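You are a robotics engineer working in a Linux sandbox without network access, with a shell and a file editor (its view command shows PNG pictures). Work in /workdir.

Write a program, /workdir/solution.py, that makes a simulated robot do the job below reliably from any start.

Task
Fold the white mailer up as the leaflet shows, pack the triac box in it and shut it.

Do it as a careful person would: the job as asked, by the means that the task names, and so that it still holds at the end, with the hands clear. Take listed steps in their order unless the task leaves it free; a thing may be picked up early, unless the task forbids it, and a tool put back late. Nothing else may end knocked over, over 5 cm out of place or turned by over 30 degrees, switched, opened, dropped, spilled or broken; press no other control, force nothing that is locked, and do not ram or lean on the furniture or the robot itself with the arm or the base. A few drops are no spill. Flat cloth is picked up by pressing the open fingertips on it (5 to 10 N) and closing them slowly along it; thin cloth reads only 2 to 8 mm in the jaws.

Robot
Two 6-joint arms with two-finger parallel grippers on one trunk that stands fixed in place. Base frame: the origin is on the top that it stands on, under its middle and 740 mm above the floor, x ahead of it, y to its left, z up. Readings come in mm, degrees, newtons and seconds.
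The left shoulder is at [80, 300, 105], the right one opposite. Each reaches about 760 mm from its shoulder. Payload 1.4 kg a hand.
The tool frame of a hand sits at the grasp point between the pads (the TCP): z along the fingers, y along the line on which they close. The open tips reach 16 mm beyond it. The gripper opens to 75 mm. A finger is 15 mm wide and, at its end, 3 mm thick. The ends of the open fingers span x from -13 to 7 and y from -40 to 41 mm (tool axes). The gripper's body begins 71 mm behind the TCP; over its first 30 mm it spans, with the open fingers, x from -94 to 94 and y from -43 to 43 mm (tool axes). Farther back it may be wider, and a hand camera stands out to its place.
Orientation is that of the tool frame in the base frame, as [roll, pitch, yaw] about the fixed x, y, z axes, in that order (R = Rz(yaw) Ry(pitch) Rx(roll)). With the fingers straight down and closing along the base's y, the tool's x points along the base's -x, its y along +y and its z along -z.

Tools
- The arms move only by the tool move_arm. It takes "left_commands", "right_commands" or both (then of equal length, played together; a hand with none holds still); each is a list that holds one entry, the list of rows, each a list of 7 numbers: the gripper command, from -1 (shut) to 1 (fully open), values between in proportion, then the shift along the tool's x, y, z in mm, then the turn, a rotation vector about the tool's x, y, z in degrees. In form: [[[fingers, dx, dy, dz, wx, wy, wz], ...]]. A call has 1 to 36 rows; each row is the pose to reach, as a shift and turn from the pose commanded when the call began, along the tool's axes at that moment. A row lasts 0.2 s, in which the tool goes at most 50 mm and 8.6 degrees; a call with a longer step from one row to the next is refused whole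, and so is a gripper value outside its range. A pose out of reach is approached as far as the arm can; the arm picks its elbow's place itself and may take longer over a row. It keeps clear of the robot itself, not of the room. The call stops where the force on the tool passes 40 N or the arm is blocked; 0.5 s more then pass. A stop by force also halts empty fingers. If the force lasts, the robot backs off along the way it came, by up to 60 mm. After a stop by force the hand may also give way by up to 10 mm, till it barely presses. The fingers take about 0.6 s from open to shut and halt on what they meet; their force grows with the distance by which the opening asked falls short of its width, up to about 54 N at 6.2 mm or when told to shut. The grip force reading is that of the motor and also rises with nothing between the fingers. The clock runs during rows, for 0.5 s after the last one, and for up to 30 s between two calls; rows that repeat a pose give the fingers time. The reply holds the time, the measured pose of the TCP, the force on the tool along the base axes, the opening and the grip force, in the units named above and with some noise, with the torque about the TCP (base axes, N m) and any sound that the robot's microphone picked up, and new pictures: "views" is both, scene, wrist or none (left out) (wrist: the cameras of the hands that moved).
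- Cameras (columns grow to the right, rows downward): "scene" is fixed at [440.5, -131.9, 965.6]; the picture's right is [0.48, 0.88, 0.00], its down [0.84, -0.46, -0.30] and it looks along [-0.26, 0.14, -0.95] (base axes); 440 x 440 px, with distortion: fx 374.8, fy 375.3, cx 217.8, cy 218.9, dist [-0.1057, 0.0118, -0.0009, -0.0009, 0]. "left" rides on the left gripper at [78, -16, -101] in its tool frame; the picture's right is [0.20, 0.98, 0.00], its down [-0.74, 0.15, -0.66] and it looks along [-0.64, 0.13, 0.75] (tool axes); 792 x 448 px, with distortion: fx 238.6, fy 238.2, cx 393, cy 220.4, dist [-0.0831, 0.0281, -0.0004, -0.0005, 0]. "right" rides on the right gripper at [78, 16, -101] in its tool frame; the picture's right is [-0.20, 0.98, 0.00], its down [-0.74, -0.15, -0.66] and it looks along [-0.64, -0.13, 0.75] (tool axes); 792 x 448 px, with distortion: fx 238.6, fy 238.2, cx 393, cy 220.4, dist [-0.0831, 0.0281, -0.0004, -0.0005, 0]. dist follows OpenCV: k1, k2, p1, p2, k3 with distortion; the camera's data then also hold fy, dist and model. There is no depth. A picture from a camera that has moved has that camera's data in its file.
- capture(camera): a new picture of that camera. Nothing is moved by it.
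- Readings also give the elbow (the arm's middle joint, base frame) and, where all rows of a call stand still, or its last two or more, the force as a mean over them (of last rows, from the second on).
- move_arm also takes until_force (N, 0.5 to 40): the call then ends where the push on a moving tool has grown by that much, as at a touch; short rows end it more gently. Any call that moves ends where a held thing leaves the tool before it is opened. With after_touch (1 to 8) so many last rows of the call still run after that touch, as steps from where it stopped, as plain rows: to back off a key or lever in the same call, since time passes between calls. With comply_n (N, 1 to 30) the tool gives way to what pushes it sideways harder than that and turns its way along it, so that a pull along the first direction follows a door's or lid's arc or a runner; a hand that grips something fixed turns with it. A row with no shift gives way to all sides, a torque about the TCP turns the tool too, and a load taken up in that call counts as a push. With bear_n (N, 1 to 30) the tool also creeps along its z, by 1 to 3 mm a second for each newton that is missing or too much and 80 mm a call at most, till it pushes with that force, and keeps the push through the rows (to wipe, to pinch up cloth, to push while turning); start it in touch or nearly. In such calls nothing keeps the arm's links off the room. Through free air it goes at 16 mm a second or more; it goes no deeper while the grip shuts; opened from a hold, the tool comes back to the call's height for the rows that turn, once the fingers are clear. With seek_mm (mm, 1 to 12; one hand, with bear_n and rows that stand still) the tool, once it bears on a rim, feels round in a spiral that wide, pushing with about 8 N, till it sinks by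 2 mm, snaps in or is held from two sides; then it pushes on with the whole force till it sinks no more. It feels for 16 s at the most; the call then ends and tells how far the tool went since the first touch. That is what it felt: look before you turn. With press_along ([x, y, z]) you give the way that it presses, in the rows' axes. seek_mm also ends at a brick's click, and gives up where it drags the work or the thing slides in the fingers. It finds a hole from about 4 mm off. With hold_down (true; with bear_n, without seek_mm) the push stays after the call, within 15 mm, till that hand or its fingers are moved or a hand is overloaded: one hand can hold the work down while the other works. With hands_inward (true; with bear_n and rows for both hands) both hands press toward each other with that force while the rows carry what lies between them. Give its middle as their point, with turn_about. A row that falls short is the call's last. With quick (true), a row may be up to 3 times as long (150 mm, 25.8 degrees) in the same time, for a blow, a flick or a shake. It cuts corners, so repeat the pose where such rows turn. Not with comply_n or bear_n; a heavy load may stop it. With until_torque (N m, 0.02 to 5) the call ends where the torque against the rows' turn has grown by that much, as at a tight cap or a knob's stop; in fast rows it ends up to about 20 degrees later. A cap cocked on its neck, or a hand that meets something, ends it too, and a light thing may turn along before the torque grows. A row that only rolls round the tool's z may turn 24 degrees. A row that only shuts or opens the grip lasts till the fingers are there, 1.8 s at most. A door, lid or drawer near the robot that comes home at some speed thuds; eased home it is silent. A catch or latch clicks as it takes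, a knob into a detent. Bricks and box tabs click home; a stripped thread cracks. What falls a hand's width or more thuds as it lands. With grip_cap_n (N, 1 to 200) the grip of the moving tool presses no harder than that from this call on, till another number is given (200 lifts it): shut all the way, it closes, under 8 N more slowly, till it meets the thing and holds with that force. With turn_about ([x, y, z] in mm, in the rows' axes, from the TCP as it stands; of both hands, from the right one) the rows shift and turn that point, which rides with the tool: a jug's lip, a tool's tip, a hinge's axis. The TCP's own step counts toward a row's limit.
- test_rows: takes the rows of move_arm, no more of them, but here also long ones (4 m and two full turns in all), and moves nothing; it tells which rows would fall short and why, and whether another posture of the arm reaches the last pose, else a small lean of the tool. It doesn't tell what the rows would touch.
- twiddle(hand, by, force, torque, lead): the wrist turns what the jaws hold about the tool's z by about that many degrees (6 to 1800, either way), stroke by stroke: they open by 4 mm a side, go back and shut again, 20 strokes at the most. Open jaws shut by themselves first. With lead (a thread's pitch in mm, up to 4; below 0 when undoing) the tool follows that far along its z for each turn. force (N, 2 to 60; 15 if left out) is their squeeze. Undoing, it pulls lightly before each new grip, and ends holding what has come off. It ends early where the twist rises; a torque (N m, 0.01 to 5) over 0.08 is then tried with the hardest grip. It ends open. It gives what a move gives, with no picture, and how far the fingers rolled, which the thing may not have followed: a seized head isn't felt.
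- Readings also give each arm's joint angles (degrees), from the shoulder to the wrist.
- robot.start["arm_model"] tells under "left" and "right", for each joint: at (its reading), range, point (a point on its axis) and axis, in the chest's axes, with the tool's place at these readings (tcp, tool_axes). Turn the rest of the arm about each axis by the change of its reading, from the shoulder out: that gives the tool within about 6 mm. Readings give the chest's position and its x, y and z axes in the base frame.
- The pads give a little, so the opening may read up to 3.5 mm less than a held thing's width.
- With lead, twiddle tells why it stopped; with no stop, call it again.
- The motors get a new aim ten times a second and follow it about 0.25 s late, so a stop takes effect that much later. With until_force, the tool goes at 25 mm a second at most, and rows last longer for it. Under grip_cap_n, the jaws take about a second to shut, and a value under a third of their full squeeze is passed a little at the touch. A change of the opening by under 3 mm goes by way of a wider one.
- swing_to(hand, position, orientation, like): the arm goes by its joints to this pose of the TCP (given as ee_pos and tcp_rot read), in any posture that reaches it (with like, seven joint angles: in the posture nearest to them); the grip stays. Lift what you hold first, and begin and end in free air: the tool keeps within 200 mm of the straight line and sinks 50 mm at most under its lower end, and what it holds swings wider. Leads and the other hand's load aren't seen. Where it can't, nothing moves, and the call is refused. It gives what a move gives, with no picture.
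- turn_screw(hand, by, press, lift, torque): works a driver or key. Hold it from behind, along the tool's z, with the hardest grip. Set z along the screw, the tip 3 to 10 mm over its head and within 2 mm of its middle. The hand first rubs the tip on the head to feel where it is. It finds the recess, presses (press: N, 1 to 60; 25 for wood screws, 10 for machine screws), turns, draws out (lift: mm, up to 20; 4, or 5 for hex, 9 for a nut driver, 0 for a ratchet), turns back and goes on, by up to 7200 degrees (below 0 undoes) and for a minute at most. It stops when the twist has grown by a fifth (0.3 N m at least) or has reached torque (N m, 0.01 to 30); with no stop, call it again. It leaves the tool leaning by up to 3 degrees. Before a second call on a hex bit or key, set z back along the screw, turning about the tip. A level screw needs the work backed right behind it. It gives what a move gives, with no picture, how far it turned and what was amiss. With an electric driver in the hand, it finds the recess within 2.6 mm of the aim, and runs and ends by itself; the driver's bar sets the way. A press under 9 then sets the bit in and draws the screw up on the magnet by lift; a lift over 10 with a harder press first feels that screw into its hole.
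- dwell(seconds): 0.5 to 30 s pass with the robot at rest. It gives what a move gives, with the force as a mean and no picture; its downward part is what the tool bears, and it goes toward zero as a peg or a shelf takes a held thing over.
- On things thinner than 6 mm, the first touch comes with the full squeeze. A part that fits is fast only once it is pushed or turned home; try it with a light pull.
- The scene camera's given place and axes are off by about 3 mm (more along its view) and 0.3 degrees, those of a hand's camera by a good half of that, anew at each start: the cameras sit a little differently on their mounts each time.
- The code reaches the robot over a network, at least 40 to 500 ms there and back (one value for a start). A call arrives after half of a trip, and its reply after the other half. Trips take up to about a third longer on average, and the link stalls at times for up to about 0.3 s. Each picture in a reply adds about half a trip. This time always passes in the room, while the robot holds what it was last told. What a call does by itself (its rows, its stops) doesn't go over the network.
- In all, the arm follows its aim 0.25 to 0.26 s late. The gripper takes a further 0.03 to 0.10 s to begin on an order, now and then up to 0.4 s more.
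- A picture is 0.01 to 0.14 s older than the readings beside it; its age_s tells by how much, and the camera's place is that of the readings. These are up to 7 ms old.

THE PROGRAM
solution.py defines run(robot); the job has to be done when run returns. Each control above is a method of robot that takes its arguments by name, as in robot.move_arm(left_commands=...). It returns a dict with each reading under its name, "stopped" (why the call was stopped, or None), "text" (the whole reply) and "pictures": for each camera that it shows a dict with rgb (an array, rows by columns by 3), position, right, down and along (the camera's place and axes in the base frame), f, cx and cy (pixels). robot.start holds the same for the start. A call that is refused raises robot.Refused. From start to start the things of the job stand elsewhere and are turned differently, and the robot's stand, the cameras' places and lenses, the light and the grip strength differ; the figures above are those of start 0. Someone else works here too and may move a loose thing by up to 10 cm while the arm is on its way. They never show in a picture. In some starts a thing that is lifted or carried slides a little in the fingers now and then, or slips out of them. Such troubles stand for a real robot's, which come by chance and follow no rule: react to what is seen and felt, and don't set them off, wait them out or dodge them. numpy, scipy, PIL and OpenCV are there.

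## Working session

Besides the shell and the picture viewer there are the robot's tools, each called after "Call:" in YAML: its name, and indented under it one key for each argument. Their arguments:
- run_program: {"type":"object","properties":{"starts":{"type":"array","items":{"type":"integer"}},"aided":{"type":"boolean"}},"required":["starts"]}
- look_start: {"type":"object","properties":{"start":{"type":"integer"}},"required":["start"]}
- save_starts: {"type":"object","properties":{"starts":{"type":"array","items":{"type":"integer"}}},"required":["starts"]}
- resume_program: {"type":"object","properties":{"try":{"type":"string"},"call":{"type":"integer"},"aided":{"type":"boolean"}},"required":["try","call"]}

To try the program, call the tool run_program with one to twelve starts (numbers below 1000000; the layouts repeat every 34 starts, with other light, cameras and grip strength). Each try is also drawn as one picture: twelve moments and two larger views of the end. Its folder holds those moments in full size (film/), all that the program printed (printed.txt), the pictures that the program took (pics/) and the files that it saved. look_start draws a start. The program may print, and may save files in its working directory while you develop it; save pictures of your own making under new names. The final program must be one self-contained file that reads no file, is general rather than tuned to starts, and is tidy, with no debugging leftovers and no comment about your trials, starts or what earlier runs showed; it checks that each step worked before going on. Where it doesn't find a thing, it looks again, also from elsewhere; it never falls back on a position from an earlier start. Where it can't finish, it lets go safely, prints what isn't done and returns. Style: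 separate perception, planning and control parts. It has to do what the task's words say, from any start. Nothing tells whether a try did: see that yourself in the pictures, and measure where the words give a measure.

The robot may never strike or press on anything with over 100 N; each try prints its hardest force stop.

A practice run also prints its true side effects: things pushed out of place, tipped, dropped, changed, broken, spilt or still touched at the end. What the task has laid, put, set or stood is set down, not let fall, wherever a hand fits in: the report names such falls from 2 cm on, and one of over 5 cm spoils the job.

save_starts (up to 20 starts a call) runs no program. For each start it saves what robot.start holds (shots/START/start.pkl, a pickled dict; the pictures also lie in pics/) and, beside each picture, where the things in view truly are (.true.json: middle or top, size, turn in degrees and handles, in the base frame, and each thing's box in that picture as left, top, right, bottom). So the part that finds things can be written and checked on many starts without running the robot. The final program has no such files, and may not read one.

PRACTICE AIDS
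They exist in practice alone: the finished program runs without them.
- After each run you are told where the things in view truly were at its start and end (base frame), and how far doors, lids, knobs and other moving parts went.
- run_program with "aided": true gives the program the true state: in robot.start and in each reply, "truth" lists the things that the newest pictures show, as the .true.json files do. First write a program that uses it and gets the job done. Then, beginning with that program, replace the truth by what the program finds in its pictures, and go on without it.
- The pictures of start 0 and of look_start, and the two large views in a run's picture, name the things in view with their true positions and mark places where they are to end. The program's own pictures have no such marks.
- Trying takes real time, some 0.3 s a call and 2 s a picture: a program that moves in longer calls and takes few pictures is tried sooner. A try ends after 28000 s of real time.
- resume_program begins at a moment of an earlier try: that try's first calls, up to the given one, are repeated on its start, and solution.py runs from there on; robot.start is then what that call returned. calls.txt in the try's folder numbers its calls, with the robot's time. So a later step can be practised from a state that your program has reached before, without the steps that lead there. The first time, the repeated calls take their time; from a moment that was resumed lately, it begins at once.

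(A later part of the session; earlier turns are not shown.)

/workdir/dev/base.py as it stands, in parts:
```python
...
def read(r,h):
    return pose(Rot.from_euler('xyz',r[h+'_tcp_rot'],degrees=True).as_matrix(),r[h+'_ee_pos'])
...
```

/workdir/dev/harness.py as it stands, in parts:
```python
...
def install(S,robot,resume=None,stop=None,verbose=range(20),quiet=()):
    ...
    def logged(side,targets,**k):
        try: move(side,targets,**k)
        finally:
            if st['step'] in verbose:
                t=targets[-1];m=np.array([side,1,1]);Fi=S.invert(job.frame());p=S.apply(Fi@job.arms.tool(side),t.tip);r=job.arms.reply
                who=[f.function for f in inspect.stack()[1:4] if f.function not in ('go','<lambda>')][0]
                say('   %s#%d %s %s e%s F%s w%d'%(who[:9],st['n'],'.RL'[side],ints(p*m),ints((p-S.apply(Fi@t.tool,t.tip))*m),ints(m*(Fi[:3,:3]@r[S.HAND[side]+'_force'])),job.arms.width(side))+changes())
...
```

```bash
cd /workdir; sed -n 64,104p src/p3_planning.py; cat src/p4_control.py; sed -n 1,330p src/p5_job.py
```

```text
    return min(room)


def room_along(side, targets, sideways=SIDEWAYS):
    return min(room_for(side, joints_for(side, target.tool), sideways) for target in targets)


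def arm_obstacles(side, joints):
    arm = posture(side, joints)
    wrist = pose(np.c_[arm.axes[3], np.cross(arm.axes[4], arm.axes[3]), arm.axes[4]], (arm.points[4] + arm.motor) / 2)
    return [Obstacle(arm.tool, *box) for box in HAND_BOXES] + [Obstacle(wrist, (-32, -32, -50), (32, 32, 50))]


def clearance(side, joints, obstacles):
    points, gaps = outer_points(side, posture(side, joints)), []
    for frame, low, high in obstacles:
        local = apply(invert(frame), points)
        gaps.append(np.linalg.norm(local - np.clip(local, low, high), axis=1).min())
    return min(gaps)


def glide_is_free(side, start, end, obstacles):
    """Whether the way by the joints between two postures has room, and comes no nearer to things than its ends."""
    def margins(joints):
        height = outer_points(side, posture(side, joints))[:, 2].min()
        return np.array([clearance(side, joints, obstacles), height, room_for(side, joints, np.inf), room_for(side, joints)])

    least = np.min([(22, 45, 15, 15), margins(start) - 5, margins(end) - 5], 0)
    return all((margins(start + share * (end - start)) > least).all()
               for share in (0.5, 0.2, 0.8, 0.35, 0.65, 0.1, 0.9, 0.04, 0.96))


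def detour(side, start, end, obstacles):
    """The targets to pass on a glide between two postures: none where the way is free, or none is found."""
    if glide_is_free(side, start, end, obstacles):
        return []
    backed = [joints_for(side, posture(side, joints).tool @ pose(np.eye(3), -way * Z))
              for joints in (start, end) for way in (40, 90, 150)]
    stops = [joints for joints in backed if room_for(side, joints) > 15]
    stops += [joints for joints in view_postures(side)[0] if clearance(side, joints, obstacles) > 30]
    nodes = np.array([start, end] + stops)


# ======================================================================================
# Control: soft arms that are told where to rest and how hard to push
# ======================================================================================

class Setback(Exception):
    """A step did not go as it should."""


class OutOfReach(Setback):
    """The arm could not follow a row."""


class Arms:
    """Turns targets into the rows of move_arm, allowing for the joints' errors and their give."""

    def __init__(self, robot, tracker):
        self.robot, self.tracker, self.reply = robot, tracker, robot.start
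        self.command = {side: self.told(side) for side in SIDES}
        self.opening = {side: min(self.width(side), FULLY_OPEN) for side in SIDES}
        self.adrift, self.clicks = set(), 0

    def told(self, side):
        turn = Rotation.from_euler("xyz", self.reply[HAND[side] + "_tcp_rot"], degrees=True)
        return pose(turn.as_matrix(), self.reply[HAND[side] + "_ee_pos"])

    def width(self, side):
        return self.reply[HAND[side] + "_grip_width"]

    def joints(self, side):
        """The joints as read, with what the gears give under the hand's weight and its push."""
        read = joints_for(side, self.told(side))
        return read + sag(side, read) - (joints_for(side, self.command[side]) - read) * GEAR_GIVE / SERVO_GIVE

    def tool(self, side):
        return posture(side, self.joints(side) + self.tracker.joint_error(side)).tool

    def motor_joints(self, side, target):
        """The joints to ask for, so that the hand rests at the target and pushes with its force."""
        joints = joints_for(side, target.tool)
        push = joint_torques(posture(side, joints), target.tip, target.force)
        return joints - self.tracker.joint_error(side) - sag(side, joints) + push * (SERVO_GIVE + GEAR_GIVE)

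    def move(self, side, targets, **options):
        """Go through the targets in straight lines."""
        way, width = [], self.opening[side]
        for target in targets:
            width = width if target.width is None else target.width
            way.append((posture(side, self.motor_joints(side, target)).tool, width))
        self.play(side, way, **options)

    def glide(self, side, target):
        """Go to a target through free air by the joints."""
        start, end = joints_for(side, self.command[side]), self.motor_joints(side, target)
        count = int(np.abs(end - start).max() / 6) + 2
        widths = np.linspace(self.opening[side], self.opening[side] if target.width is None else target.width, count)
        way = [(posture(side, joints).tool, width) for joints, width in zip(np.linspace(start, end, count), widths)]
        try:
            self.play(side, way[1:], step=45, turn=8.3, hold=2)
        except OutOfReach:
            self.swing(side, way[-1][0])
            self.grip(side, widths[-1])
        if side in self.adrift:
            with suppress(self.robot.Refused):
                self.swing(side, self.command[side])

    def swing(self, side, tool):
        """Let the robot find its way to a pose; this also makes its commanded pose the one that is kept here."""
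        angles = Rotation.from_matrix(tool[:3, :3]).as_euler("xyz", degrees=True)
        self.reply = self.robot.swing_to(hand=HAND[side], position=tool[:3, 3].tolist(), orientation=angles.tolist(),
                                         like=list(self.reply[HAND[side] + "_joint angles"]))
        self.command[side] = tool
        self.adrift.discard(side)

    def grip(self, side, width, **options):
        self.play(side, [(self.command[side], width)], hold=3, **options)

    def relax(self, side):
        """Stop pushing."""
        self.play(side, [(self.told(side), self.opening[side])])

    def wait(self, seconds):
        self.reply = self.robot.dwell(seconds=seconds)

    def play(self, side, way, step=20, turn=7, hold=0, carrying=False, **options):
        """Send (pose, opening) pairs as rows of at most so many mm and degrees; hold repeats the last."""
        rows, (last, last_width) = [], (self.command[side], self.opening[side])
        for tool, width in way:
            length = max(np.linalg.norm(tool[:3, 3] - last[:3, 3]) / step, np.linalg.norm(turn_between(last, tool)) / turn)
            shares = np.linspace(0, 1, int(length) + 2)[1:]
            rows += [(blend(last, tool, share), last_width + share * (width - last_width)) for share in shares]
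            last, last_width = tool, width
        rows += rows[-1:] * hold
        for first in range(0, len(rows), 36):
            stopped = self.send(side, rows[first:first + 36], options)
            if stopped and (carrying or "held thing" not in stopped):
                raise Setback(stopped)
            if stopped:
                done = first + int(re.search(r"row (\d+)", stopped).group(1)) - 1
                return self.play(side, rows[done:], step, turn, carrying=True, **options)

    def send(self, side, rows, options):
        start = self.command[side]
        commands = [[float(np.clip(2 * width / FULLY_OPEN - 1, -1, 1)), *apply(invert(start), tool[:3, 3]).tolist(),
                     *turn_between(start, tool).tolist()] for tool, width in rows]
        self.reply = self.robot.move_arm(**{HAND[side] + "_commands": [commands]}, **options)
        self.command[side], self.opening[side] = rows[-1]
        self.clicks += len(re.findall(r"heard.*click", self.reply["text"]))
        stopped = self.reply["stopped"]
        short = re.search(r"out of reach.*", self.reply["text"])
        if stopped or short:
            for halted in SIDES if stopped and "held thing" not in stopped else [side]:
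                self.command[halted] = self.told(halted)
                self.adrift.add(halted)
        if short and not stopped:
            raise OutOfReach(short.group())
        return stopped

    def view(self, camera):
        picture = self.robot.capture(camera=CAMERA[camera])["pictures"][CAMERA[camera]]
        joints = {side: self.joints(side) for side in SIDES}
        told = None
        if camera != SCENE:
            self.tracker.follow_arm(camera, joints[camera])
            told = self.told(camera)
        return self.tracker.view(camera, picture, told, joints, {side: self.width(side) for side in SIDES})


# ======================================================================================
# The job: the leaflet's steps, each checked and tried again where it did not work
# ======================================================================================

class Job:
    TRIES = 3

    def __init__(self, robot):
        self.tracker = Tracker()
        self.arms = Arms(robot, self.tracker)
        self.quarter = 0      # the keys' frame is turned by this from the mailer's
        self.edge = None      # how far ahead the table ends
        self.triac = None     # where the triac box lies on the table, if that is known
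        self.holder = None    # the hand that holds the front wall, with the frame and lean of its grip

    def steps(self):
        return [("find the mailer", self.find_mailer),
                ("make room for the mailer", self.park_triac),
                ("slide the mailer to the table's edge", self.slide_to_edge),
                ("raise the back wall", self.raise_back_wall),
                ("raise the front wall", self.raise_front_wall),
                ("fold the left ears in", lambda: self.fold_ears(LEFT)),
                ("fold the left side wall", lambda: self.fold_side(LEFT)),
                ("fold the right ears in", lambda: self.fold_ears(RIGHT)),
                ("fold the right side wall", lambda: self.fold_side(RIGHT)),
                ("pack the triac box", self.pack),
                ("bend the left wing", lambda: self.bend_wing(LEFT)),
                ("bend the right wing", lambda: self.bend_wing(RIGHT)),
                ("bend the tuck flap", self.bend_flap),
                ("shut the lid", self.shut_lid)]

    def run(self):
        steps = self.steps()
        for number, (name, step) in enumerate(steps):
            if not self.attempt(name, step):
                print("Not done:", "; ".join(name for name, _ in steps[number:]))
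                return
        print("The mailer is folded, packed and shut.")

    def attempt(self, name, step):
        for number in range(self.TRIES):
            try:
                if number:
                    self.tracker.loosen(15, 6, 6)
                    self.survey()
                step()
                return True
            except (Setback, self.arms.robot.Refused) as trouble:
                print(f"Setback at '{name}': {trouble}")
                self.let_go()
        return False

    # ---- Moving and looking

    def frame(self):
        x, y, yaw = self.tracker.place()
        return on_table(x, y, yaw + self.quarter)

    def angle(self, name, side=RIGHT):
        return self.tracker.angles()[own(side, name)]

    def angles(self, side):
        return {name: self.angle(name, side) for name in list(RIGHT_HALF)[1:]}

    def expect(self, side, name, angle, spread):
        self.tracker.expect_fold(own(side, name), angle, spread)

    def measure(self, side, name):
        """The angle of a fold; unless it is known, this hand looks at it from one place after another."""
        name = own(side, name)
        if self.tracker.spreads()[name] > 2:
            seen = False
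            for _ in self.tour(side, self.tracker.landmarks(name), 4):
                seen |= self.look(side)
                if self.tracker.spreads()[name] < 2:
                    break
            if not seen:
                raise Setback("the mailer is not where it should be")
        return self.tracker.angles()[name]

    def check(self, side, name, low, high):
        angle = self.measure(side, name)
        if not low <= angle <= high:
            raise Setback(f"the {own(side, name)} stands at {angle:.0f} degrees")

    def tip(self, side, tip=TIP):
        """Where a point of the hand is, in the terms of that hand's keys."""
        return apply(invert(self.frame()) @ self.arms.tool(side), np.multiply(tip, (1, side, 1))) * (side, 1, 1)

    def go(self, side, *keys, frame=None, **options):
        frame = self.frame() if frame is None else frame
        self.arms.move(side, [target_of(key, frame, side) for key in keys], **options)

    def obstacles(self, side):
        return self.tracker.obstacles() + arm_obstacles(-side, self.arms.joints(-side) + self.tracker.joint_error(-side))

    def travel(self, side, target):
        """Glide to a target, round the mailer and the other hand."""
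        for stop in detour(side, self.arms.joints(side), joints_for(side, target.tool), self.obstacles(side)) + [target]:
            self.arms.glide(side, stop)

    def tour(self, side, spots, count):
        """Bring the hand to one pose after another from which it sees the spots."""
        for target in view_targets(side, spots, count, self.obstacles(side)):
            self.travel(side, target)
            yield

    def rest(self, side):
        self.travel(side, rest_target(side))

    def look(self, camera, search=False):
        """Take a picture and bring the mailer's place and folds up to date; tells whether it was seen."""
        view = self.arms.view(camera)
        return (not search and self.tracker.update(view)) or self.tracker.update(view, search=True)

    def approach(self, side, key):
        """Glide to a key in free air and look from there; follow the mailer if it has moved."""
        for _ in range(3):
            aim = target_of(key, self.frame(), side)
            self.travel(side, aim)
            if not self.look(side) and not self.look(SCENE):
                raise Setback("the mailer is not where it should be")
            if np.linalg.norm(target_of(key, self.frame(), side).tool[:3, 3] - aim.tool[:3, 3]) < 15:
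                return

    def overlook(self, side, count=1):
        """Look at the mailer from above; tells whether it was seen."""
        return sum(self.look(side) for _ in self.tour(side, self.tracker.landmarks(), count)) > 0

    def locate(self):
        """Search the whole table for the mailer."""
        self.tracker.expect_place(self.tracker.place(), 300, 90)
        if self.look(SCENE, search=True):
            return
        for side in (RIGHT, LEFT):
            found = any(self.look(SCENE, search=True) or self.look(side, search=True)
                        for _ in self.tour(side, table_spots((80, 330), (50 * side, -330 * side)), 3))
            self.rest(side)
            if found:
                return
        raise Setback("the mailer is not to be seen")

    def survey(self, count=1):
        """Look at the mailer with each hand in turn, which also shows the errors of that arm."""
        for side in sorted(SIDES, key=lambda side: side * self.tracker.place()[1]):
            if not self.overlook(side, count):
                self.locate()
                self.overlook(side, count)
            self.rest(side)

    def let_go(self):
        """Open what grips, draw both hands back along their fingers and bring them to rest."""
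        self.holder = None
        for side in SIDES:
            try:
                self.arms.relax(side)
                self.arms.grip(side, min(self.arms.width(side) + 14, FULLY_OPEN), grip_cap_n=200)
                self.arms.move(side, way_out(side, self.arms.joints(side), self.tracker.obstacles()))
                self.rest(side)
            except (Setback, self.arms.robot.Refused) as trouble:
                print(f"The {HAND[side]} hand could not be drawn back: {trouble}")

    # ---- Finding things and making room

    def find_mailer(self):
        self.locate()
        self.survey(4)

    def find_edge(self):
        for side in SIDES:
            for _ in self.tour(side, np.r_[table_spots((280, 400), (-120, 220)), self.tracker.landmarks()], 2):
                view = self.arms.view(side)
                self.tracker.update(view)
                edge, length = table_edge(view, self.tracker.eye(view))
                if length > 100:
                    self.rest(side)
                    return edge
            self.rest(side)
        raise Setback("the table's edge is not to be seen")

    def see_triac(self, camera, guess, reach, least=0.45):
        view = self.arms.view(camera)
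        eye = self.tracker.eye(view)
        view.hide(eye, self.tracker.solids(self.tracker.mailer()))
        found = match_triac(view, eye, guess, reach)
        if found.score > least:
            self.triac = np.array(found[1:])
        return found.score > least

    def confirm_triac(self):
        side, (x, y, _) = self.triac_side(), self.triac
        spots = table_spots((x - 70, x + 70), (y - 70, y + 70))
        return any(self.see_triac(side, (x, y), 40, 0.38) for _ in self.tour(side, spots, 2))

    def find_triac(self):
        """Search with the scene camera, then with the hands; what is found gets a closer look."""
        if self.see_triac(SCENE, (170, 0), 620, 0.35) and self.confirm_triac():
            return
        for side in SIDES:
            self.rest(-side)
            for y in (-190 * side, -460 * side):
                for _ in self.tour(side, table_spots((40, 300), (y - 140, y + 140)), 3):
                    if self.see_triac(side, (170, y), 220, 0.27) and self.triac_side() == side and self.confirm_triac():
                        return
        raise Setback("the triac box is not to be seen")

    def triac_side(self):
        return LEFT if self.triac[1] > 0 else RIGHT

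    def parking_spot(self, side):
        return min(230, self.edge - 65), -350 * side

    def pick_triac(self, routes, leans):
        """Grip the triac box; gives the hand, its lean and the way to the end of the best route."""
        for _ in range(4):
            side, expected = self.triac_side(), self.triac
            grasp, lean, route = triac_grasp(side, expected, routes(side), leans)
            self.travel(side, triac_target(grasp, lean, 75, FULLY_OPEN))
            if not self.see_triac(side, expected[:2], 40):
                self.find_triac()
            elif np.linalg.norm(self.triac[:2] - expected[:2]) < 20 and abs(wrapped(2 * (self.triac[2] - expected[2]))) < 30:
                break
        else:
            raise Setback("the triac box is not where it was seen")
        grasp = (*self.triac[:2], grasp[2] + wrapped(2 * (self.triac[2] - grasp[2])) / 2)
        self.arms.move(side, [triac_target(grasp, lean, 40), triac_target(grasp, lean, 0)], step=14, hold=1)
        self.arms.grip(side, 0, grip_cap_n=20)
        self.check_triac_held(side)
        return side, lean, [grasp, *route]

    def check_triac_held(self, side):
        if abs(self.arms.width(side) - TRIAC_SIZE[1] + 2) > 6:
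            raise Setback("the triac box is not in the hand")

    def park_triac(self):
        """Set the triac box aside if it lies where the mailer is to be worked on."""
        self.edge = self.edge or self.find_edge()
        self.find_triac()
        if abs(self.triac[1]) < 330:
            side, lean, places = self.pick_triac(lambda side: [[(*self.parking_spot(side), yaw)] for yaw in (0, 180)],
                                                 (0, -10, -20, 15, 30))
            self.arms.move(side, triac_way(side, places, lean) + [triac_target(places[-1], lean, -1)], hold=1, carrying=True)
            self.check_triac_held(side)
            self.arms.grip(side, FULLY_OPEN, grip_cap_n=200)
            self.triac = np.array(places[-1])
            self.arms.move(side, [triac_target(places[-1], lean, 75)])
        self.rest(self.triac_side())

    def slide_to_edge(self):
        """Turn the blank so that one row of ears and a wing overhang the table, where fingers get under them."""
        goal = np.array([self.edge - 50, 38, 180])
        for _ in range(6):
            off = self.tracker.place() - goal
            if -7 < off[0] < 9 and abs(off[1]) < 15 and abs(wrapped(off[2])) < 4:
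                return
            self.drag(goal)
        raise Setback("the blank does not follow the finger")

    def drag(self, goal):
        plan = best_drag(self.tracker.place(), goal)
        if plan is None:
            raise Setback("no slot of the blank is within reach")
        side = plan.side
        self.travel(side, plan.hover())
        seen = self.look(side)
        if seen and np.linalg.norm(self.tracker.place()[:2] - plan.start[:2]) < 15:
            plan.start = self.tracker.place()
            self.arms.move(side, plan.enter(), step=10, hold=1)
            self.arms.move(side, plan.way(), step=8, turn=4, hold=1)
            self.arms.move(side, [plan.target(plan.share, height) for height in (2, 40)], step=10)
            self.tracker.expect_place(plan.place(plan.share), 5, 3)
        if not self.overlook(side):
            self.locate()
        self.rest(side)

    # ---- Front and back wall

    def hold_floor(self, side, turn, x, y, force):
        self.go(side, Key(turn, (x, y, 30), width=0), Key(turn, (x, y, 8)), step=14)
        self.go(side, Key(turn, (x, y, 1), -force * Z), step=12, hold=1)

    def push_wall_over(self, wall):
        """Push a long wall far over, harder where it lags, with the fingertips kept below its rim."""
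        start, extra, outward = self.angle(wall.name), 0, 0.4
        if start > 30:
            self.go(wall.side, wall_key(wall, start - 20), step=12)
        for angle in np.linspace(start, 140, int((140 - start) / 17) + 2):
            force = min(0.6 + 0.14 * (angle - start) + 1.2 * (start < 30), 6.1) + extra
            self.go(wall.side, wall_key(wall, angle, force, outward), step=8, hold=1)
            reached, radius = wall_contact(self.tip(wall.side))
            extra = np.clip(extra + 0.12 * (angle - reached), -2, 5)
            outward = np.clip(outward + 0.12 * (wall.radius - radius), -1.5, 1.5)
        self.expect(wall.side, wall.name, 80, 15)
        self.go(wall.side, wall_press_key(wall, 138, 9), step=5, hold=1)

    def crease_wall(self, wall, extra):
        """Press the wall far over for a while, so that it springs back no farther than upright."""
        self.go(wall.side, wall_press_key(wall, 143, 0.7 * wall.press), step=5, hold=2)
        for force in wall.press + extra + np.array([0, 2, 4]):
            self.go(wall.side, wall_press_key(wall, 148, force), step=5, hold=3)
            if wall_contact(self.tip(wall.side))[0] > 145:
                break
        self.expect(wall.side, wall.name, 86, 15)
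        for side in SIDES:
            self.expect(side, wall.name + " ear", -13, 6)
        self.arms.wait(20)
        self.go(wall.side, *(wall_key(wall, angle, inset=3) for angle in (140, 130, 110, 90, 75)))
        self.tracker.loosen(9, 4, 3)

    def lever_back_wall(self):
        self.approach(RIGHT, Key(across(57), (205, 98, 30), width=0))
        self.go(RIGHT, Key(across(57), (205, 98, -22)), Key(across(57), (172, 98, -22)), step=12, hold=1)
        self.expect(RIGHT, "back", 50, 15)
        self.go(RIGHT, *(lid_lever_key(angle, 1.8) for angle in (10, 25, 42, 60, 76, 90, 105)), step=14, hold=10)
        self.go(RIGHT, *(lid_lever_key(angle, 0) for angle in (90, 70, 50, 38)), Key(across(62), (140, 60, 45)))
        self.tracker.loosen(1.5, 1.5, 3)
        self.look(LEFT)

    def raise_back_wall(self):
        self.quarter = 90
        if self.angle("back") < 20:
            self.slide_to_edge()
            self.survey(2)
        holding = across(49)
        for extra in (0, 2, 4):
            if self.measure(LEFT, "back") >= 82:
                break
            self.approach(LEFT, Key(holding, (30, 0, 50), width=0))
```

```bash
cd /workdir; sed -n 331,700p src/p5_job.py
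```

```text
            self.hold_floor(LEFT, holding, 30, 0, 19)
            if self.angle("back") < 38:
                self.lever_back_wall()
            else:
                self.approach(RIGHT, Key(across(62), (170, 0, 30), width=0))
            self.go(RIGHT, Key(across(62), (105, 0, 26)))
            self.push_wall_over(BACK_WALL)
            self.go(LEFT, Key(holding, (30, 0, 6)), Key(holding, (30, 0, 12)))
            self.go(LEFT, Key(holding, (120, 0, 25)), Key(across(35), (170, 20, 50)), step=30)
            self.crease_wall(BACK_WALL, extra)
            self.go(RIGHT, Key(across(57), (140, 0, 50)), Key(across(50), (190, 0, 70)))
        self.check(LEFT, "back", 78, 100)
        self.rest(LEFT)

    def raise_front_wall(self):
        self.quarter = 90
        holding, y = across(0, 25), FRONT_WALL.y
        for extra in (0, 2, 4):
            if self.measure(LEFT, "front") >= 83:
                break
            self.travel(LEFT, target_of(Key(across(40), (150, y, 70), width=0), self.frame(), LEFT))
            self.approach(RIGHT, Key(holding, (-20, -5, 65), width=0))
            self.hold_floor(RIGHT, holding, 0, -5, 22)
            self.approach(LEFT, Key(across(55), (122, y, 25), width=0))
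            if self.angle("front") < 30:
                self.go(LEFT, Key(across(55), (120, y, -18)), Key(across(55), (90, y, -18)), step=12, hold=1)
            self.push_wall_over(FRONT_WALL)
            self.crease_wall(FRONT_WALL, extra)
            self.go(LEFT, Key(across(55), (110, y, 50)), Key(across(40), (150, y, 70)))
            self.go(RIGHT, Key(holding, (0, -5, 6)), Key(holding, (-10, -5, 75)))
        self.check(LEFT, "front", 81, 100)
        self.rest(LEFT)

    # ---- Holding and carrying the mailer by its front wall

    def take(self, side, lean):
        self.approach(side, Key(along(lean), WALL_GRIP + 50 * Z, width=30))
        top = panel_point("front", self.angles(side), (WALL_GRIP[0], -HALF_WIDTH - 42, CARD / 2))[0]
        self.go(side, Key(along(lean), top + 15 * Z), Key(along(lean), WALL_GRIP), step=14, hold=1)
        self.arms.grip(side, 0, grip_cap_n=200)
        self.holder = side, self.frame(), lean
        self.tracker.loosen(2, 1.5, 2)
        if not 0.7 < self.arms.width(side) < 6:
            raise Setback("the front wall is not in the hand")

    def move_holder(self, lift=0, roll=0, press=0):
        side, frame, lean = self.holder
        self.go(side, Key(turned(roll * Y) @ along(lean), WALL_GRIP + lift * Z, -press * Z), frame=frame, step=10, hold=1)

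    def carry(self, goal):
        side, start, lean = self.holder
        self.tracker.expect_place(goal, 4, 2.5)
        self.holder = side, on_table(*goal), lean
        self.arms.move(side, carry_way(side, lean, start, on_table(*goal)), step=12, hold=1, carrying=True)

    def release(self):
        side, frame, lean = self.holder
        self.move_holder()
        self.arms.grip(side, 20)
        self.go(side, Key(along(lean), WALL_GRIP + (5, 0, 50)), frame=frame)
        self.holder = None
        self.tracker.loosen(2.5, 1.5, 2)

    def bring_to(self, worker, shift, turn):
        """Carry the mailer to where this hand can work on it, unless it lies there within so much."""
        goal = work_place(self.edge, worker)
        for _ in range(4):
            off = self.tracker.place() - goal
            if np.linalg.norm(off[:2]) < shift and abs(wrapped(off[2])) < turn:
                return
            self.take(*best_carrier(self.frame(), on_table(*goal), -worker))
            self.carry(goal)
            self.release()
            self.stand_by(worker)
        raise Setback("the mailer does not come along")

    def hold_for(self, worker):
        """Bring the mailer where this hand can work on its side, and hold it there with the other."""
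        self.quarter = 0
        if self.holder and self.holder[0] == worker:
            self.release()
            self.stand_by(worker)
        if not self.holder:
            self.bring_to(worker, 14, 7)
            self.take(-worker, 40)
            self.move_holder(press=8)

    def stand_by(self, side, width=0):
        self.approach(side, STAND_BY._replace(width=width))

    # ---- Ears and side walls

    def fold_ears(self, side):
        self.hold_for(side)
        for name in ("front ear", "back ear"):
            for top in (146, 156, 162):
                if self.measure(side, name) >= 80:
                    break
                self.fold_ear(side, name, top)
            self.check(side, name, 76, 110)
        if self.measure(side, "back") < 86:
            self.nudge_back_wall(side)

    def fold_ear(self, side, name, top):
        first = max(self.angle(name, side), 0) - 20
        self.approach(side, moved(ear_key(name, self.angles(side), min(first, 0), radius=43, gap=10), (25, 0, 15)))
        angles = self.angles(side)
        behind = ear_key(name, angles, first, radius=43, gap=10)
        self.go(side, moved(behind, (18, 0, 0)), behind, step=15)
        self.expect(side, name, 90, 25)
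        self.go(side, *(ear_key(name, angles, angle, 1.5) for angle in np.linspace(first + 10, top, 9)), step=12, hold=1)
        self.arms.wait(12)
        back = [ear_key(name, angles, angle, radius=38, gap=4.5) for angle in (140, 120, 90)]
        self.go(side, *back, moved(back[-1], (15, 0, 45)), step=15)
        self.tracker.loosen(1.5, 1.5, 2)
        self.stand_by(side)

    def nudge_back_wall(self, side):
        """Draw the lid forward by its wing, which sets the back wall upright."""
        self.stand_by(side)
        self.go(side, Key(along(50), (160, 40, 100)), Key(along(58), (150, 104, 108)), Key(along(58), (98, 104, 108)), step=25)
        self.go(side, Key(along(58), (98, 42, 108)), step=10, hold=2)
        self.go(side, Key(along(58), (98, 70, 108)), Key(along(58), (150, 70, 108)), step=15)
        self.expect(side, "back", 88, 4)
        self.tracker.loosen(1.5, 1.5, 2)
        self.stand_by(side)

    def expect_side(self, side, angles, spreads):
        for name, angle, spread in zip(("outer wall", "wall top", "inner wall"), angles, spreads):
            self.expect(side, name, angle, spread)

    def fold_side(self, side):
        """Raise the outer wall and roll the inner wall over until its tab clicks into the slot."""
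        if self.angle("outer wall", side) < 25:
            self.fold_ears(side)
        self.hold_for(side)
        if self.measure(side, "outer wall") < 84:
            self.raise_side(side)
            clicked = self.roll_side_over(side)
            self.tracker.loosen(2, 1.5, 2)
            self.expect_side(side, *((LOCKED_SIDE, (4, 1, 1)) if clicked else ((70, 65, 70), (15, 9, 9))))
            self.stand_by(side)
            self.check(side, "outer wall", 84, 98)
        self.expect_side(side, LOCKED_SIDE, (0, 0, 0))
        for ear in ("front ear", "back ear"):
            self.expect(side, ear, LOCKED_SIDE[0], 0)

    def raise_side(self, side):
        outer, curl = self.angle("outer wall", side), self.angle("wall top", side) + self.angle("inner wall", side)
        if outer < 25:
            self.get_under_side(side)
        elif curl < 60:
            self.approach(side, side_lift_key(outer - 15, gap=20))
        else:
            self.approach(side, moved(side_hook_key(outer - 8), (40, 0, 25)))
            self.go(side, *(side_hook_key(angle) for angle in np.linspace(outer - 8, 85, 4)), step=12, hold=1)
            return
        self.expect_side(side, (50, 10, 3), (12, 8, 8))
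        for angle, top, width in ((16, 8, 0), (40, 8, 0), (62, 8, 0), (85, 8, 26), (91, 30, 54)):
            if angle > outer - 15:
                self.go(side, side_lift_key(angle, top, width), step=12, hold=1)

    def get_under_side(self, side):
        """The holder tips the mailer so that the fingertips get under the end of the side."""
        turn = side_lift_key(0).turn
        self.approach(side, Key(turn, (220, 0, 40), width=0))
        self.move_holder(lift=12, roll=4)
        self.go(side, Key(turn, (215, 0, 8)), Key(turn, (174, 0, 7)), step=12, hold=1)
        self.go(side, Key(turn, (174, 0, 16)))
        self.move_holder(lift=-1)
        self.move_holder(press=8)
        self.expect_side(side, (9, 5, 4), (4, 4, 4))
        self.tracker.loosen(3, 2, 1)
        self.look(side)

    def roll_side_over(self, side):
        """Tells whether the tab clicked home."""
        for key in roll_over_keys():
            self.go(side, key, step=8, turn=5, hold=1)
            if np.linalg.norm(self.tip(side, key.tip) - key.place) > 16:
                raise Setback("the inner wall does not roll over")
        self.expect_side(side, (55, 55, 55), (12, 9, 9))
        seated, clicks = Key(across(0, 36), (84.6, -7, 18), width=0), self.arms.clicks
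        for rock in (6, 8, 10, 12):
            self.go(side, Key(across(-8, 36), (82, -7, 21), width=0), hold=4, grip_cap_n=20)
            self.go(side, Key(across(rock, 36), (84, -7, 22)), turn=3, hold=2)
            self.go(side, Key(across(0, 36), (84.6, -7, 22)), turn=3, hold=2)
            if self.arms.width(side) < 12:
                self.go(side, seated._replace(force=-12 * Z), step=4, hold=2, grip_cap_n=12)
                self.go(side, seated)
            if self.arms.clicks > clicks:
                break
            self.go(side, Key(across(-8, 36), (79, -7, 21), width=25), hold=2)
        self.arms.grip(side, 26, grip_cap_n=200)
        self.go(side, Key(across(10, 36), (90, -25, 80)), Key(across(15, 25), (130, -20, 100)))
        return self.arms.clicks > clicks

    # ---- Packing

    def pack(self):
        if self.holder:
            holder = self.holder[0]
            self.release()
            self.stand_by(holder)
        self.bring_to(RIGHT, 25, 10)
        if self.triac is None and not self.feel_triac():
            self.find_triac()
        if self.triac is not None:
            self.put_triac_in()

    def feel_triac(self):
        """Tells whether the triac box lies in the mailer."""
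        self.steady(RIGHT, along(22, 22))
        height = self.tip(RIGHT)[2]
        self.unsteady(RIGHT, along(22, 22))
        return abs(height - CARD - TRIAC_SIZE[2]) < 10

    def put_triac_in(self):
        for side in SIDES:
            self.rest(side)

        def routes(side):
            yaw = self.tracker.place()[2] + 90 - 90 * side
            beside = [(*apply(self.frame(), (x * side, y, 0))[:2], yaw) for x, y in ((235, -30), (200, -30))]
            return [[(*self.parking_spot(side), 180), *beside]]

        side, lean, places = self.pick_triac(routes, (0, 8, 15, 30))
        self.triac = None
        self.arms.move(side, triac_way(side, places, lean), carrying=True)
        self.check_triac_held(side)
        way_in = [Key(along(lean), place) for place in ((200, -30, 18), (185, -28, 74), (0, -20, 74), (0, -10, 58))]
        seated = Key(along(lean), (0, -6, 12), -3 * Z)
        self.go(side, *way_in, carrying=True)
        self.go(side, seated, step=12, hold=2, carrying=True)
        self.check_triac_held(side)
        if np.linalg.norm(self.tip(side) - seated.place) > 9:
            self.go(side, *way_in[::-1], moved(way_in[0], -10 * Z), hold=1, carrying=True)
            raise Setback("the triac box does not go in")
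        self.go(side, Key(along(lean), seated.place, width=61), hold=3, grip_cap_n=200)
        self.go(side, *way_in[:1:-1], Key(along(lean), (130, -25, 85)))
        self.tracker.loosen(2, 1, 1)

    # ---- Wings, flap and lid

    def steady(self, side, turn):
        """Keep the mailer in place by pressing on the triac box in it."""
        self.stand_by(side)
        self.go(side, OVER_THE_BOX, Key(turn, (25, -8, 42)), step=25)
        self.go(side, Key(turn, (25, -8, 33), -16 * Z), step=12, hold=1)

    def unsteady(self, side, turn):
        self.go(side, Key(turn, (25, -8, 38)), OVER_THE_BOX, STAND_BY, step=25)

    def get_ready(self, side):
        self.stand_by(side)
        self.bring_to(RIGHT, 25, 10)

    def bend_wing(self, side):
        self.get_ready(side)
        first = max(self.angle("wing", side) - 12, 0)
        self.steady(-side, along(22, 22))
        self.approach(side, moved(wing_key(self.angles(side), first, gap=12), (40, 0, 0)))
        angles = self.angles(side)
        self.go(side, wing_key(angles, first, gap=12), wing_key(angles, first, gap=3), step=15)
        self.expect(side, "wing", 98, 25)
        self.expect(side, "back", 87, 4)
        for pair, force in (((10, 25), 3.6), ((40, 55), 4.4), ((70, 85), 4.4), ((100, 115), 4.4)):
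            if pair[0] > first:
                self.go(side, *(wing_key(angles, angle, force) for angle in pair), step=10, hold=1)
        self.go(side, wing_key(angles, 130, 3.5, 36), wing_key(angles, 145, 2, 26, radius=24), step=10, hold=1)
        self.go(side, wing_key(angles, 175, 0, 8, radius=24)._replace(width=0), hold=4, grip_cap_n=15)
        self.arms.wait(5)
        back = [wing_key(angles, angle, 0, width, gap, radius)
                for angle, width, gap, radius in ((150, 26, 0, 24), (125, 34, 0, 19), (90, 40, 3, 15))]
        self.go(side, *back, step=10, grip_cap_n=200)
        self.go(side, moved(back[-1], (60, 0, 10)))
        self.tracker.loosen(2.5, 2, 3)
        self.unsteady(-side, along(22, 22))
        self.stand_by(side, None)
        self.check(side, "wing", 85, 130)

    def bend_flap(self, top=112):
        self.get_ready(RIGHT)
        self.steady(LEFT, along(34, 24))
        self.go(RIGHT, Key(along(60, 10), (140, 50, 170), width=50))
        self.go(RIGHT, flap_key(self.angles(RIGHT), 0, top, 50, 45), hold=2)
        self.look(RIGHT)
        angles = self.angles(RIGHT)
        self.go(RIGHT, flap_key(angles, 0, top), step=15, hold=1)
        self.arms.grip(RIGHT, 0)
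        if self.arms.width(RIGHT) < 0.7:
            raise Setback("the flap is not in the hand")
        self.expect(RIGHT, "flap", 61, 15)
        self.go(RIGHT, *(flap_key(angles, angle, top) for angle in np.linspace(0, top, 9)[1:]), hold=1)
        self.arms.wait(4)
        self.go(RIGHT, *(flap_key(angles, angle, top) for angle in np.linspace(top, 62, 4)[1:]))
        self.go(RIGHT, flap_key(angles, 62, top, 24), hold=2)
        self.go(RIGHT, flap_key(angles, 62, top, back_off=50))
        self.expect(RIGHT, "lid", -6, 4)
        self.expect(RIGHT, "back", 86, 4)
        self.tracker.loosen(5, 3, 3)
        self.unsteady(LEFT, along(34, 24))
        self.look(LEFT)
        self.check(RIGHT, "flap", 45, 90)

    def press_side_wall(self, side):
        """Keep the mailer in place by pressing on top of a side wall, clear of the lid's way."""
        above = Key(across(38, 5), (84.5, -14, 58), width=0, tip=(0, -2.3, TIP[2]))
        self.stand_by(side)
        self.approach(side, moved(above, (20, -6, 27)))
        self.go(side, above, hold=1)
        for force in (4, 16):
            self.go(side, moved(above, -7 * Z, force=force * np.array([-0.2, 0, -1])), step=8, hold=1)
        return above

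    def shut_lid(self):
        if self.measure(RIGHT, "lid") < 79:
            self.bring_lid_down()
            self.check(RIGHT, "lid", 79, 100)
        for side in SIDES:
            self.rest(side)

    def bring_lid_down(self):
        self.get_ready(RIGHT)
        above = self.press_side_wall(LEFT)
        self.go(RIGHT, Key(along(45, 30), (110, 0, 200), width=TUCK_WIDTH))
        self.go(RIGHT, moved(tuck_key(self.angles(RIGHT), gap=12), (60, 0, 15)), hold=2)
        self.look(RIGHT)
        self.tuck(self.angles(RIGHT))
        self.go(RIGHT, lid_key(74, 25, TUCK_WIDTH, 2.5), lid_key(76, 8, TUCK_WIDTH + 4, 2.5), lid_key(78, 0, 44, 3),
                step=8, turn=5, hold=1)
        self.go(RIGHT, lid_key(84, 0, 44, 4), lid_key(88, 0, 44, 7), step=8, hold=1)
        self.go(RIGHT, lid_key(88, 0, 44, 13), step=8, hold=1)
        self.arms.wait(10)
        self.go(RIGHT, lid_key(88, 0, 44, 0), moved(lid_key(88, 0, 44, 0), 30 * Z), step=10)
        self.go(RIGHT, Key(along(40), (150, -20, 130)))
        self.go(LEFT, moved(above, -5 * Z), moved(above, 8 * Z), moved(above, (70, 0, 50)), step=10)
        self.tracker.loosen(3, 2, 2)
        self.stand_by(RIGHT, None)

    def tuck(self, start):
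        """Bring the lid down with the flap bent under, so that it passes inside the front wall."""
        self.go(RIGHT, tuck_key(start, gap=12), hold=1)
        self.go(RIGHT, tuck_key({"back": BACK_STOP, "lid": start["lid"] + 5, "flap": start["flap"] + 5}, 40, 100),
                step=8, hold=1)
        for name, angle, spread in (("back", 90, 2), ("lid", 90, 15), ("flap", 88, 4)):
            self.expect(RIGHT, name, angle, spread)
        trim = np.zeros(2)
        for lid, flap in TUCK_WAY:
            if lid > start["lid"] + 5:
                key = tuck_key({"back": BACK_STOP, "lid": lid, "flap": flap}, 40 + 1.2 * (flap - 61), 130, trim=trim)
                self.go(RIGHT, key, step=10, hold=1)
                off = about_lid_axis(self.tip(RIGHT, key.tip)) - about_lid_axis(key.place)
                trim = np.clip(trim + off * (0.25, -0.15), -2, (7, 2))


def run(robot):
    Job(robot).run()
```

```bash
cd /workdir; sed -i "s/            if st\['step'\] in verbose:/            if st['step'] in verbose and targets:/" dev/harness.py; grep -n "in verbose" dev/harness.py; cp -r src bak/src_051; ./o 51 start55 6; ./o 51 start59 6 | tail -60
```

```text
91:            if st['step'] in verbose and targets:
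12:12
== 051_start55
0#0  @150,-69,121 t0
1#20  edge 293.0
2#34  @245,41,-176 t1
3#43  L1 lw2 B87 lbe-10 rbe-10
4#83  @244,39,-176 t0 F85 lfe-8 rfe-8
5#113  @249,-47,-89 t0 F90 lfe93 lbe88 L3 B87 lw2
6#159 
 #161 L ok 170/65/0 d2 e-6,-5,-1 ro+5 rt-5
 #163 L ok 157/71/0 d1 e-6,-5,-1 ro+6 rt-5
 move#164 R 42,-52,35 e4,-1,-3 F0,1,0 w2 F85 B85 L1 ro2 @249,-49,-89 t5
 get_#165 L 177,0,5 e3,0,-2 F3,2,0 w0 lo2 @248,-53,-90 t4
 get_#166 L 177,0,11 e3,0,-5 F0,0,-1 w0 lo4 lt2 @247,-53,-90 t4
 move#167 R 41,-54,25 e3,-3,0 F4,-1,2 w2 F90 lo9 lt5 li4
 move#168 R 38,-52,27 e1,-1,1 F1,-2,9 w2
 #169 L ok 169/72/0 d4 e-7,-6,-1 ro+6
 rais#170 L 172,-4,28 e3,3,-3 F2,-1,-1 w0 lo13 lt12 li11
 rais#171 L 148,-6,63 e-1,1,2 F2,1,0 w0 F91 lo41 lt8 li7
 rais#172 L 121,-7,84 e-1,0,4 F1,1,0 w0 F90 lo64
 rais#173 L 86,-9,92 e-3,-2,5 F1,0,0 w25 lo89 lt6 li6
 rais#174 L 64,-9,86 e-3,-2,5 F2,0,2 w54 lbe91 lo91 lt24 li13
 roll#175 L 53,-9,73 e-2,-2,4 F0,0,3 w62 lt48
 roll#176 L 54,-9,50 e4,-2,-6 F0,1,2 w55 lt84 li11
 roll#177 L 55,-9,39 e5,-2,-2 F-2,2,3 w46 lt94 li23
 roll#178 L 59,-8,30 e5,-1,-3 F-1,0,3 w38 lbe89 lt98 li39
 roll#179 L 59,-7,27 e0,0,1 F0,0,2 w31 li45
 roll#180 L 63,-7,22 e-3,0,1 F-2,0,2 w29 li57
 roll#181 L 87,-6,24 e5,1,3 F0,-1,4 w12 lfe90 lt71 li109
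 roll#182 L 86,-6,23 e2,1,1 F-3,0,3 w10 lt65 li114
 roll#183 L 85,-7,23 e0,0,1 F1,0,1 w9 lt69 li111
 roll#184 L 83,-5,25 e-1,2,7 F1,-1,16 w9
 roll#185 L 86,-6,24 e1,1,6 F2,-1,3 w9
 roll#186 L 81,-7,20 e2,0,-1 F2,0,-1 w25 lo88 lt75 li90
 roll#187 L 86,-6,21 e4,1,0 F4,1,1 w12 lo90 lt69 li111
 roll#188 L 86,-5,21 e2,2,-1 F-4,-1,1 w10 lt56 li120
 roll#189 L 85,-7,21 e0,0,-1 F2,0,0 w8 lt64 li116
 roll#190 L 83,-5,22 e-1,2,4 F-1,1,13 w8 lt69 li111
 roll#191 L 86,-6,20 e2,1,2 F1,0,1 w8
 roll#192 L 82,-6,21 e3,1,0 F1,2,0 w25 lo88 lt73 li92
 roll#193 L 87,-6,22 e5,1,1 F5,-1,-1 w12 lo90 lt69 li111
 roll#194 L 86,-5,21 e2,2,-1 F-3,0,0 w11 lt53 li122
 roll#195 L 85,-6,21 e1,1,-1 F1,0,0 w8 lt63 li117
 roll#196 L 84,-4,23 e-1,3,5 F0,0,13 w9 lt71 li109
 roll#197 L 87,-5,21 e2,2,3 F-3,-1,3 w9
 roll#198 L 81,-7,22 e2,0,1 F0,0,-1 w25 li107
 roll#199 L 87,-6,22 e5,1,1 F0,0,0 w12 lt73
 roll#200 L 86,-6,22 e2,1,0 F-3,1,1 w12 lt50 li123
 roll#201 L 85,-7,22 e1,0,0 F2,0,0 w8 lt64 li116
 roll#202 L 84,-6,23 e-1,1,5 F1,1,13 w8 lt69 li111
 roll#203 L 86,-7,21 e1,0,3 F3,0,1 w8
 roll#204 L 82,-6,22 e3,1,1 F2,1,-1 w25 lo89 li94
 roll#206 L 129,-18,100 e-1,2,0 F-1,1,0 w26 lbe86 lo52 lt52 li68 ro1
 #208 L ok 58/84/0 d3 e-6,-7,-2 lo+18? lt+13 ro+6
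 #210 L ok 87/61/0 d0 e-5,-7,-1 lo+18? lt+13 ro+6
 #212 L ok 110/63/0 d1 e-5,-8,-1 lt+13 ro+6
 #214 L ok 97/64/0 d1 e-6,-8,-1 ro+6
Setback at 'fold the left side wall': the left outer wall stands at 51 degrees
he above exception, another exception occurred:
Traceback (most recent call last):
  File "/workdir/dev/harness.py", line 121, in run
    try: job.run()
         ~~~~~~~^^
  File "solution.py", line 1316, in run
    if not self.attempt(name, step):
           ~~~~~~~~~~~~^^^^^^^^^^^^
  File "/workdir/dev/harness.py", line 115, in att
 retu attempt(name,step)
  File "solution.py", line 1331, in attempt
 self.let_go()
    ~~~~~~~~~~~^^
  File "solution.py", line 1439, in let_go
 self.arms.move(side, way_out(side, self.arms.joints(side), self.tracker.obstacles()))
    ~~~~~~~~~~~~~~^^^^^^^^^^^^^^^^^^^^^^^^^^^^^^^^^^^^^^^^^^^^^^^^^^^^^^^^^^^^^^^^^^^^^^^
  File "/workdir/dev/harness.py", line 92, in logged
    t=targets[-1];m=np.array([side,1,1]);Fi=S.invert(job.frame());p=S.apply(Fi@job.arms.tool(side),t.tip);r=job.arms.reply
      ~~~~~~~^^^^
IndexError: list index out of range
end #216 09:14 err 0,-2,3,-9,-28,26 -7,-1,4,15,16,-9
 rais#176 L 173,-4,29 e4,3,-2 F4,0,0 w0 lo13 lt13 li12
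 rais#177 L 147,-6,65 e-2,1,4 F2,0,0 w0 F92 lo43 lt8 li7
 rais#178 L 119,-7,86 e-4,0,6 F1,1,0 w0 F90 lo66
 rais#179 L 85,-9,94 e-4,-2,6 F2,0,0 w25 lo90 lt6 li5
 rais#180 L 64,-9,87 e-3,-2,6 F1,0,2 w54 lbe90 lt26 li14
 roll#181 L 54,-10,75 e-1,-3,6 F1,0,2 w62 lt49
 roll#182 L 55,-10,50 e5,-3,-5 F1,-1,1 w55 lt85 li11
 roll#183 L 56,-10,38 e6,-3,-3 F1,1,4 w46 lt98 li21
 roll#184 L 59,-9,32 e5,-2,-1 F-1,1,3 w38 li38
 roll#185 L 60,-7,29 e0,0,3 F-1,0,2 w31 li43
 roll#186 L 65,-8,24 e0,-1,2 F0,1,0 w28 lfe89 lo88 lt87 li69
 roll#187 L 86,-7,25 e4,0,4 F3,-1,3 w15 lfe91 lo90 lt69 li108
 roll#188 L 87,-6,25 e3,1,3 F-3,0,3 w9 lfe90 lt65 li114
 roll#189 L 86,-7,25 e1,0,3 F3,0,0 w8 lt68 li112
 roll#190 L 84,-6,26 e-1,1,8 F1,1,13 w9 lt74 li106
 roll#191 L 86,-7,24 e1,0,6 F2,0,2 w9
 roll#192 L 82,-9,22 e3,-2,1 F2,-1,0 w24 li104
 roll#193 L 87,-9,22 e5,-2,1 F2,0,2 w13 lt77
 roll#194 L 87,-8,23 e3,-1,1 F-3,0,2 w10 lt63 li115
 roll#195 L 86,-9,22 e2,-2,0 F0,0,-1 w9 lt70 li110 @242,-59,-91 t0
 roll#196 L 84,-8,23 e0,-1,5 F1,1,12 w9 lt75 li106
 roll#197 L 87,-9,21 e2,-2,3 F2,-1,-1 w9
 roll#198 L 83,-8,21 e4,-1,0 F2,0,0 w24 li104
 roll#199 L 88,-8,22 e6,-1,1 F1,0,0 w12
 roll#200 L 87,-7,23 e3,0,1 F-3,0,2 w11 lt60 li116
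 roll#201 L 86,-8,22 e2,-1,0 F1,0,-2 w8 lt69 li111
 roll#202 L 85,-6,24 e0,1,6 F1,0,12 w8
 roll#203 L 88,-7,22 e3,0,4 F1,0,4 w8
 roll#204 L 82,-8,22 e3,-1,1 F2,0,0 w25 lt72 li92
 roll#205 L 88,-7,23 e6,0,2 F0,0,2 w12 lt69 li111
 roll#206 L 87,-6,23 e3,1,1 F-1,-1,3 w12 lt53 li120
 roll#207 L 87,-8,23 e2,-1,1 F2,-1,0 w8 lt66 li114
 roll#208 L 85,-6,24 e0,1,6 F1,1,12 w9 lt71 li109
 roll#209 L 88,-6,22 e4,1,4 F0,-1,0 w9
 roll#210 L 83,-8,22 e4,-1,1 F2,0,0 w25 li94
 roll#212 L 130,-20,101 e0,0,1 F0,0,-1 w26 B86 lbe86 lo52 lt53 li67
 #214 L ok 57/80/0 d3 e-2,1,0 lo+18? lt+12
 #216 L ok 92/51/0 d2 e-2,2,0 | ro1
Setback at 'fold the left side wall': the left outer wall stands at 51 degrees
he above exception, another exception occurred:
Traceback (most recent call last):
  File "/workdir/dev/harness.py", line 121, in run
    try: job.run()
         ~~~~~~~^^
  File "solution.py", line 1316, in run
    if not self.attempt(name, step):
           ~~~~~~~~~~~~^^^^^^^^^^^^
  File "/workdir/dev/harness.py", line 115, in att
 retu attempt(name,step)
  File "solution.py", line 1331, in attempt
 self.let_go()
    ~~~~~~~~~~~^^
  File "solution.py", line 1439, in let_go
 self.arms.move(side, way_out(side, self.arms.joints(side), self.tracker.obstacles()))
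    ~~~~~~~~~~~~~~^^^^^^^^^^^^^^^^^^^^^^^^^^^^^^^^^^^^^^^^^^^^^^^^^^^^^^^^^^^^^^^^^^^^^^^
  File "/workdir/dev/harness.py", line 92, in logged
    t=targets[-1];m=np.array([side,1,1]);Fi=S.invert(job.frame());p=S.apply(Fi@job.arms.tool(side),t.tip);r=job.arms.reply
      ~~~~~~~^^^^
IndexError: list index out of range
end #218 09:14 err -3,-1,1,2,9,-20 -3,0,0,-5,-15,2
```

```bash
cd /workdir; cat > /tmp/sidestat.py <<'E'
import glob,re,sys
for d in sorted(glob.glob('/workdir/runs/0[45]*_start*')):
    n=int(d.split('/')[-1][:3])
    if n<int(sys.argv[1]): continue
    try: L=open(d+'/out.txt').read().split('\n')
    except: continue
    step=-1;res={}
    for l in L:
        m=re.match(r'(\d+) ',l)
        if m: step=int(m[1]);continue
        if step in (6,8):
            r=res.setdefault(step,dict(n=0,click=None,set=0))
            if l.startswith('   roll'): r['n']+=1
            if 'click' in l and r['click'] is None: r['click']=r['n']+1
            if 'Setback' in l: r['set']+=1
    print(d.split('/')[-1],' | '.join('%d: n%d click%s set%d'%(k,v['n'],v['click'],v['set']) for k,v in res.items()))
E
python /tmp/sidestat.py 44; diff <(sed -n '/def roll_side_over/,/return self.arms.clicks/p' bak/src_050/p5_job.py) <(sed -n '/def roll_side_over/,/return self.arms.clicks/p' src/p5_job.py)
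```

```text
044_start4 
044_start6 
045_start4 
046_start4 
046_start6 6: n12 click10 set0 | 8: n12 clickNone set1
048_start12 6: n18 click16 set0 | 8: n18 click16 set0
048_start17 6: n16 click14 set0 | 8: n18 click13 set0
048_start37 
048_start4 6: n12 click10 set0 | 8: n12 click10 set0
048_start6 6: n18 click16 set0 | 8: n18 click16 set0
048_start9 6: n12 click10 set0 | 8: n18 click16 set0
050_start13 6: n18 click16 set0 | 8: n18 click16 set0
050_start22 6: n18 click13 set0 | 8: n18 click16 set0
050_start27 6: n18 click13 set0 | 8: n18 click16 set0
050_start33 6: n16 click14 set0 | 8: n18 click16 set0
050_start37 6: n12 click11 set0 | 8: n12 click10 set0
050_start4 6: n16 click14 set0 | 8: n12 click10 set0
050_start6 6: n18 click16 set0 | 8: n18 click16 set0
050_start9 6: n12 click10 set0 | 8: n12 click10 set0
051_start34 
051_start35 6: n31 clickNone set0 | 8: n16 click11 set0
051_start36 6: n18 click13 set0 | 8: n18 click13 set0
051_start42 6: n12 click10 set0 | 8: n12 click10 set0
051_start44 6: n12 click10 set0 | 8: n24 click19 set0
051_start46 6: n18 click13 set0 | 8: n31 clickNone set0
051_start49 6: n12 click10 set0 | 8: n12 click10 set0
051_start54 
051_start55 6: n31 clickNone set1
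051_start59 6: n31 clickNone set1
051_start60 6: n31 clickNone set1
051_start62 6: n24 click19 set0 | 8: n18 click13 set0
9,11c9,11
<         for rock in (8, 11, 14):
<             self.go(side, Key(across(-rock, 36), (82, -7, 21), width=0), hold=4, grip_cap_n=20)
<             self.go(side, Key(across(0.7 * rock, 36), (84, -7, 22)), turn=3, hold=2)
---
>         for rock in (6, 8, 10, 12):
>             self.go(side, Key(across(-8, 36), (82, -7, 21), width=0), hold=4, grip_cap_n=20)
>             self.go(side, Key(across(rock, 36), (84, -7, 22)), turn=3, hold=2)
14c14
<                 self.go(side, seated._replace(force=-16 * Z), step=4, hold=2, grip_cap_n=12)
---
>                 self.go(side, seated._replace(force=-12 * Z), step=4, hold=2, grip_cap_n=12)
18c18
<             self.go(side, Key(across(-rock, 36), (79, -7, 21), width=25), hold=2)
---
>             self.go(side, Key(across(-8, 36), (79, -7, 21), width=25), hold=2)
```

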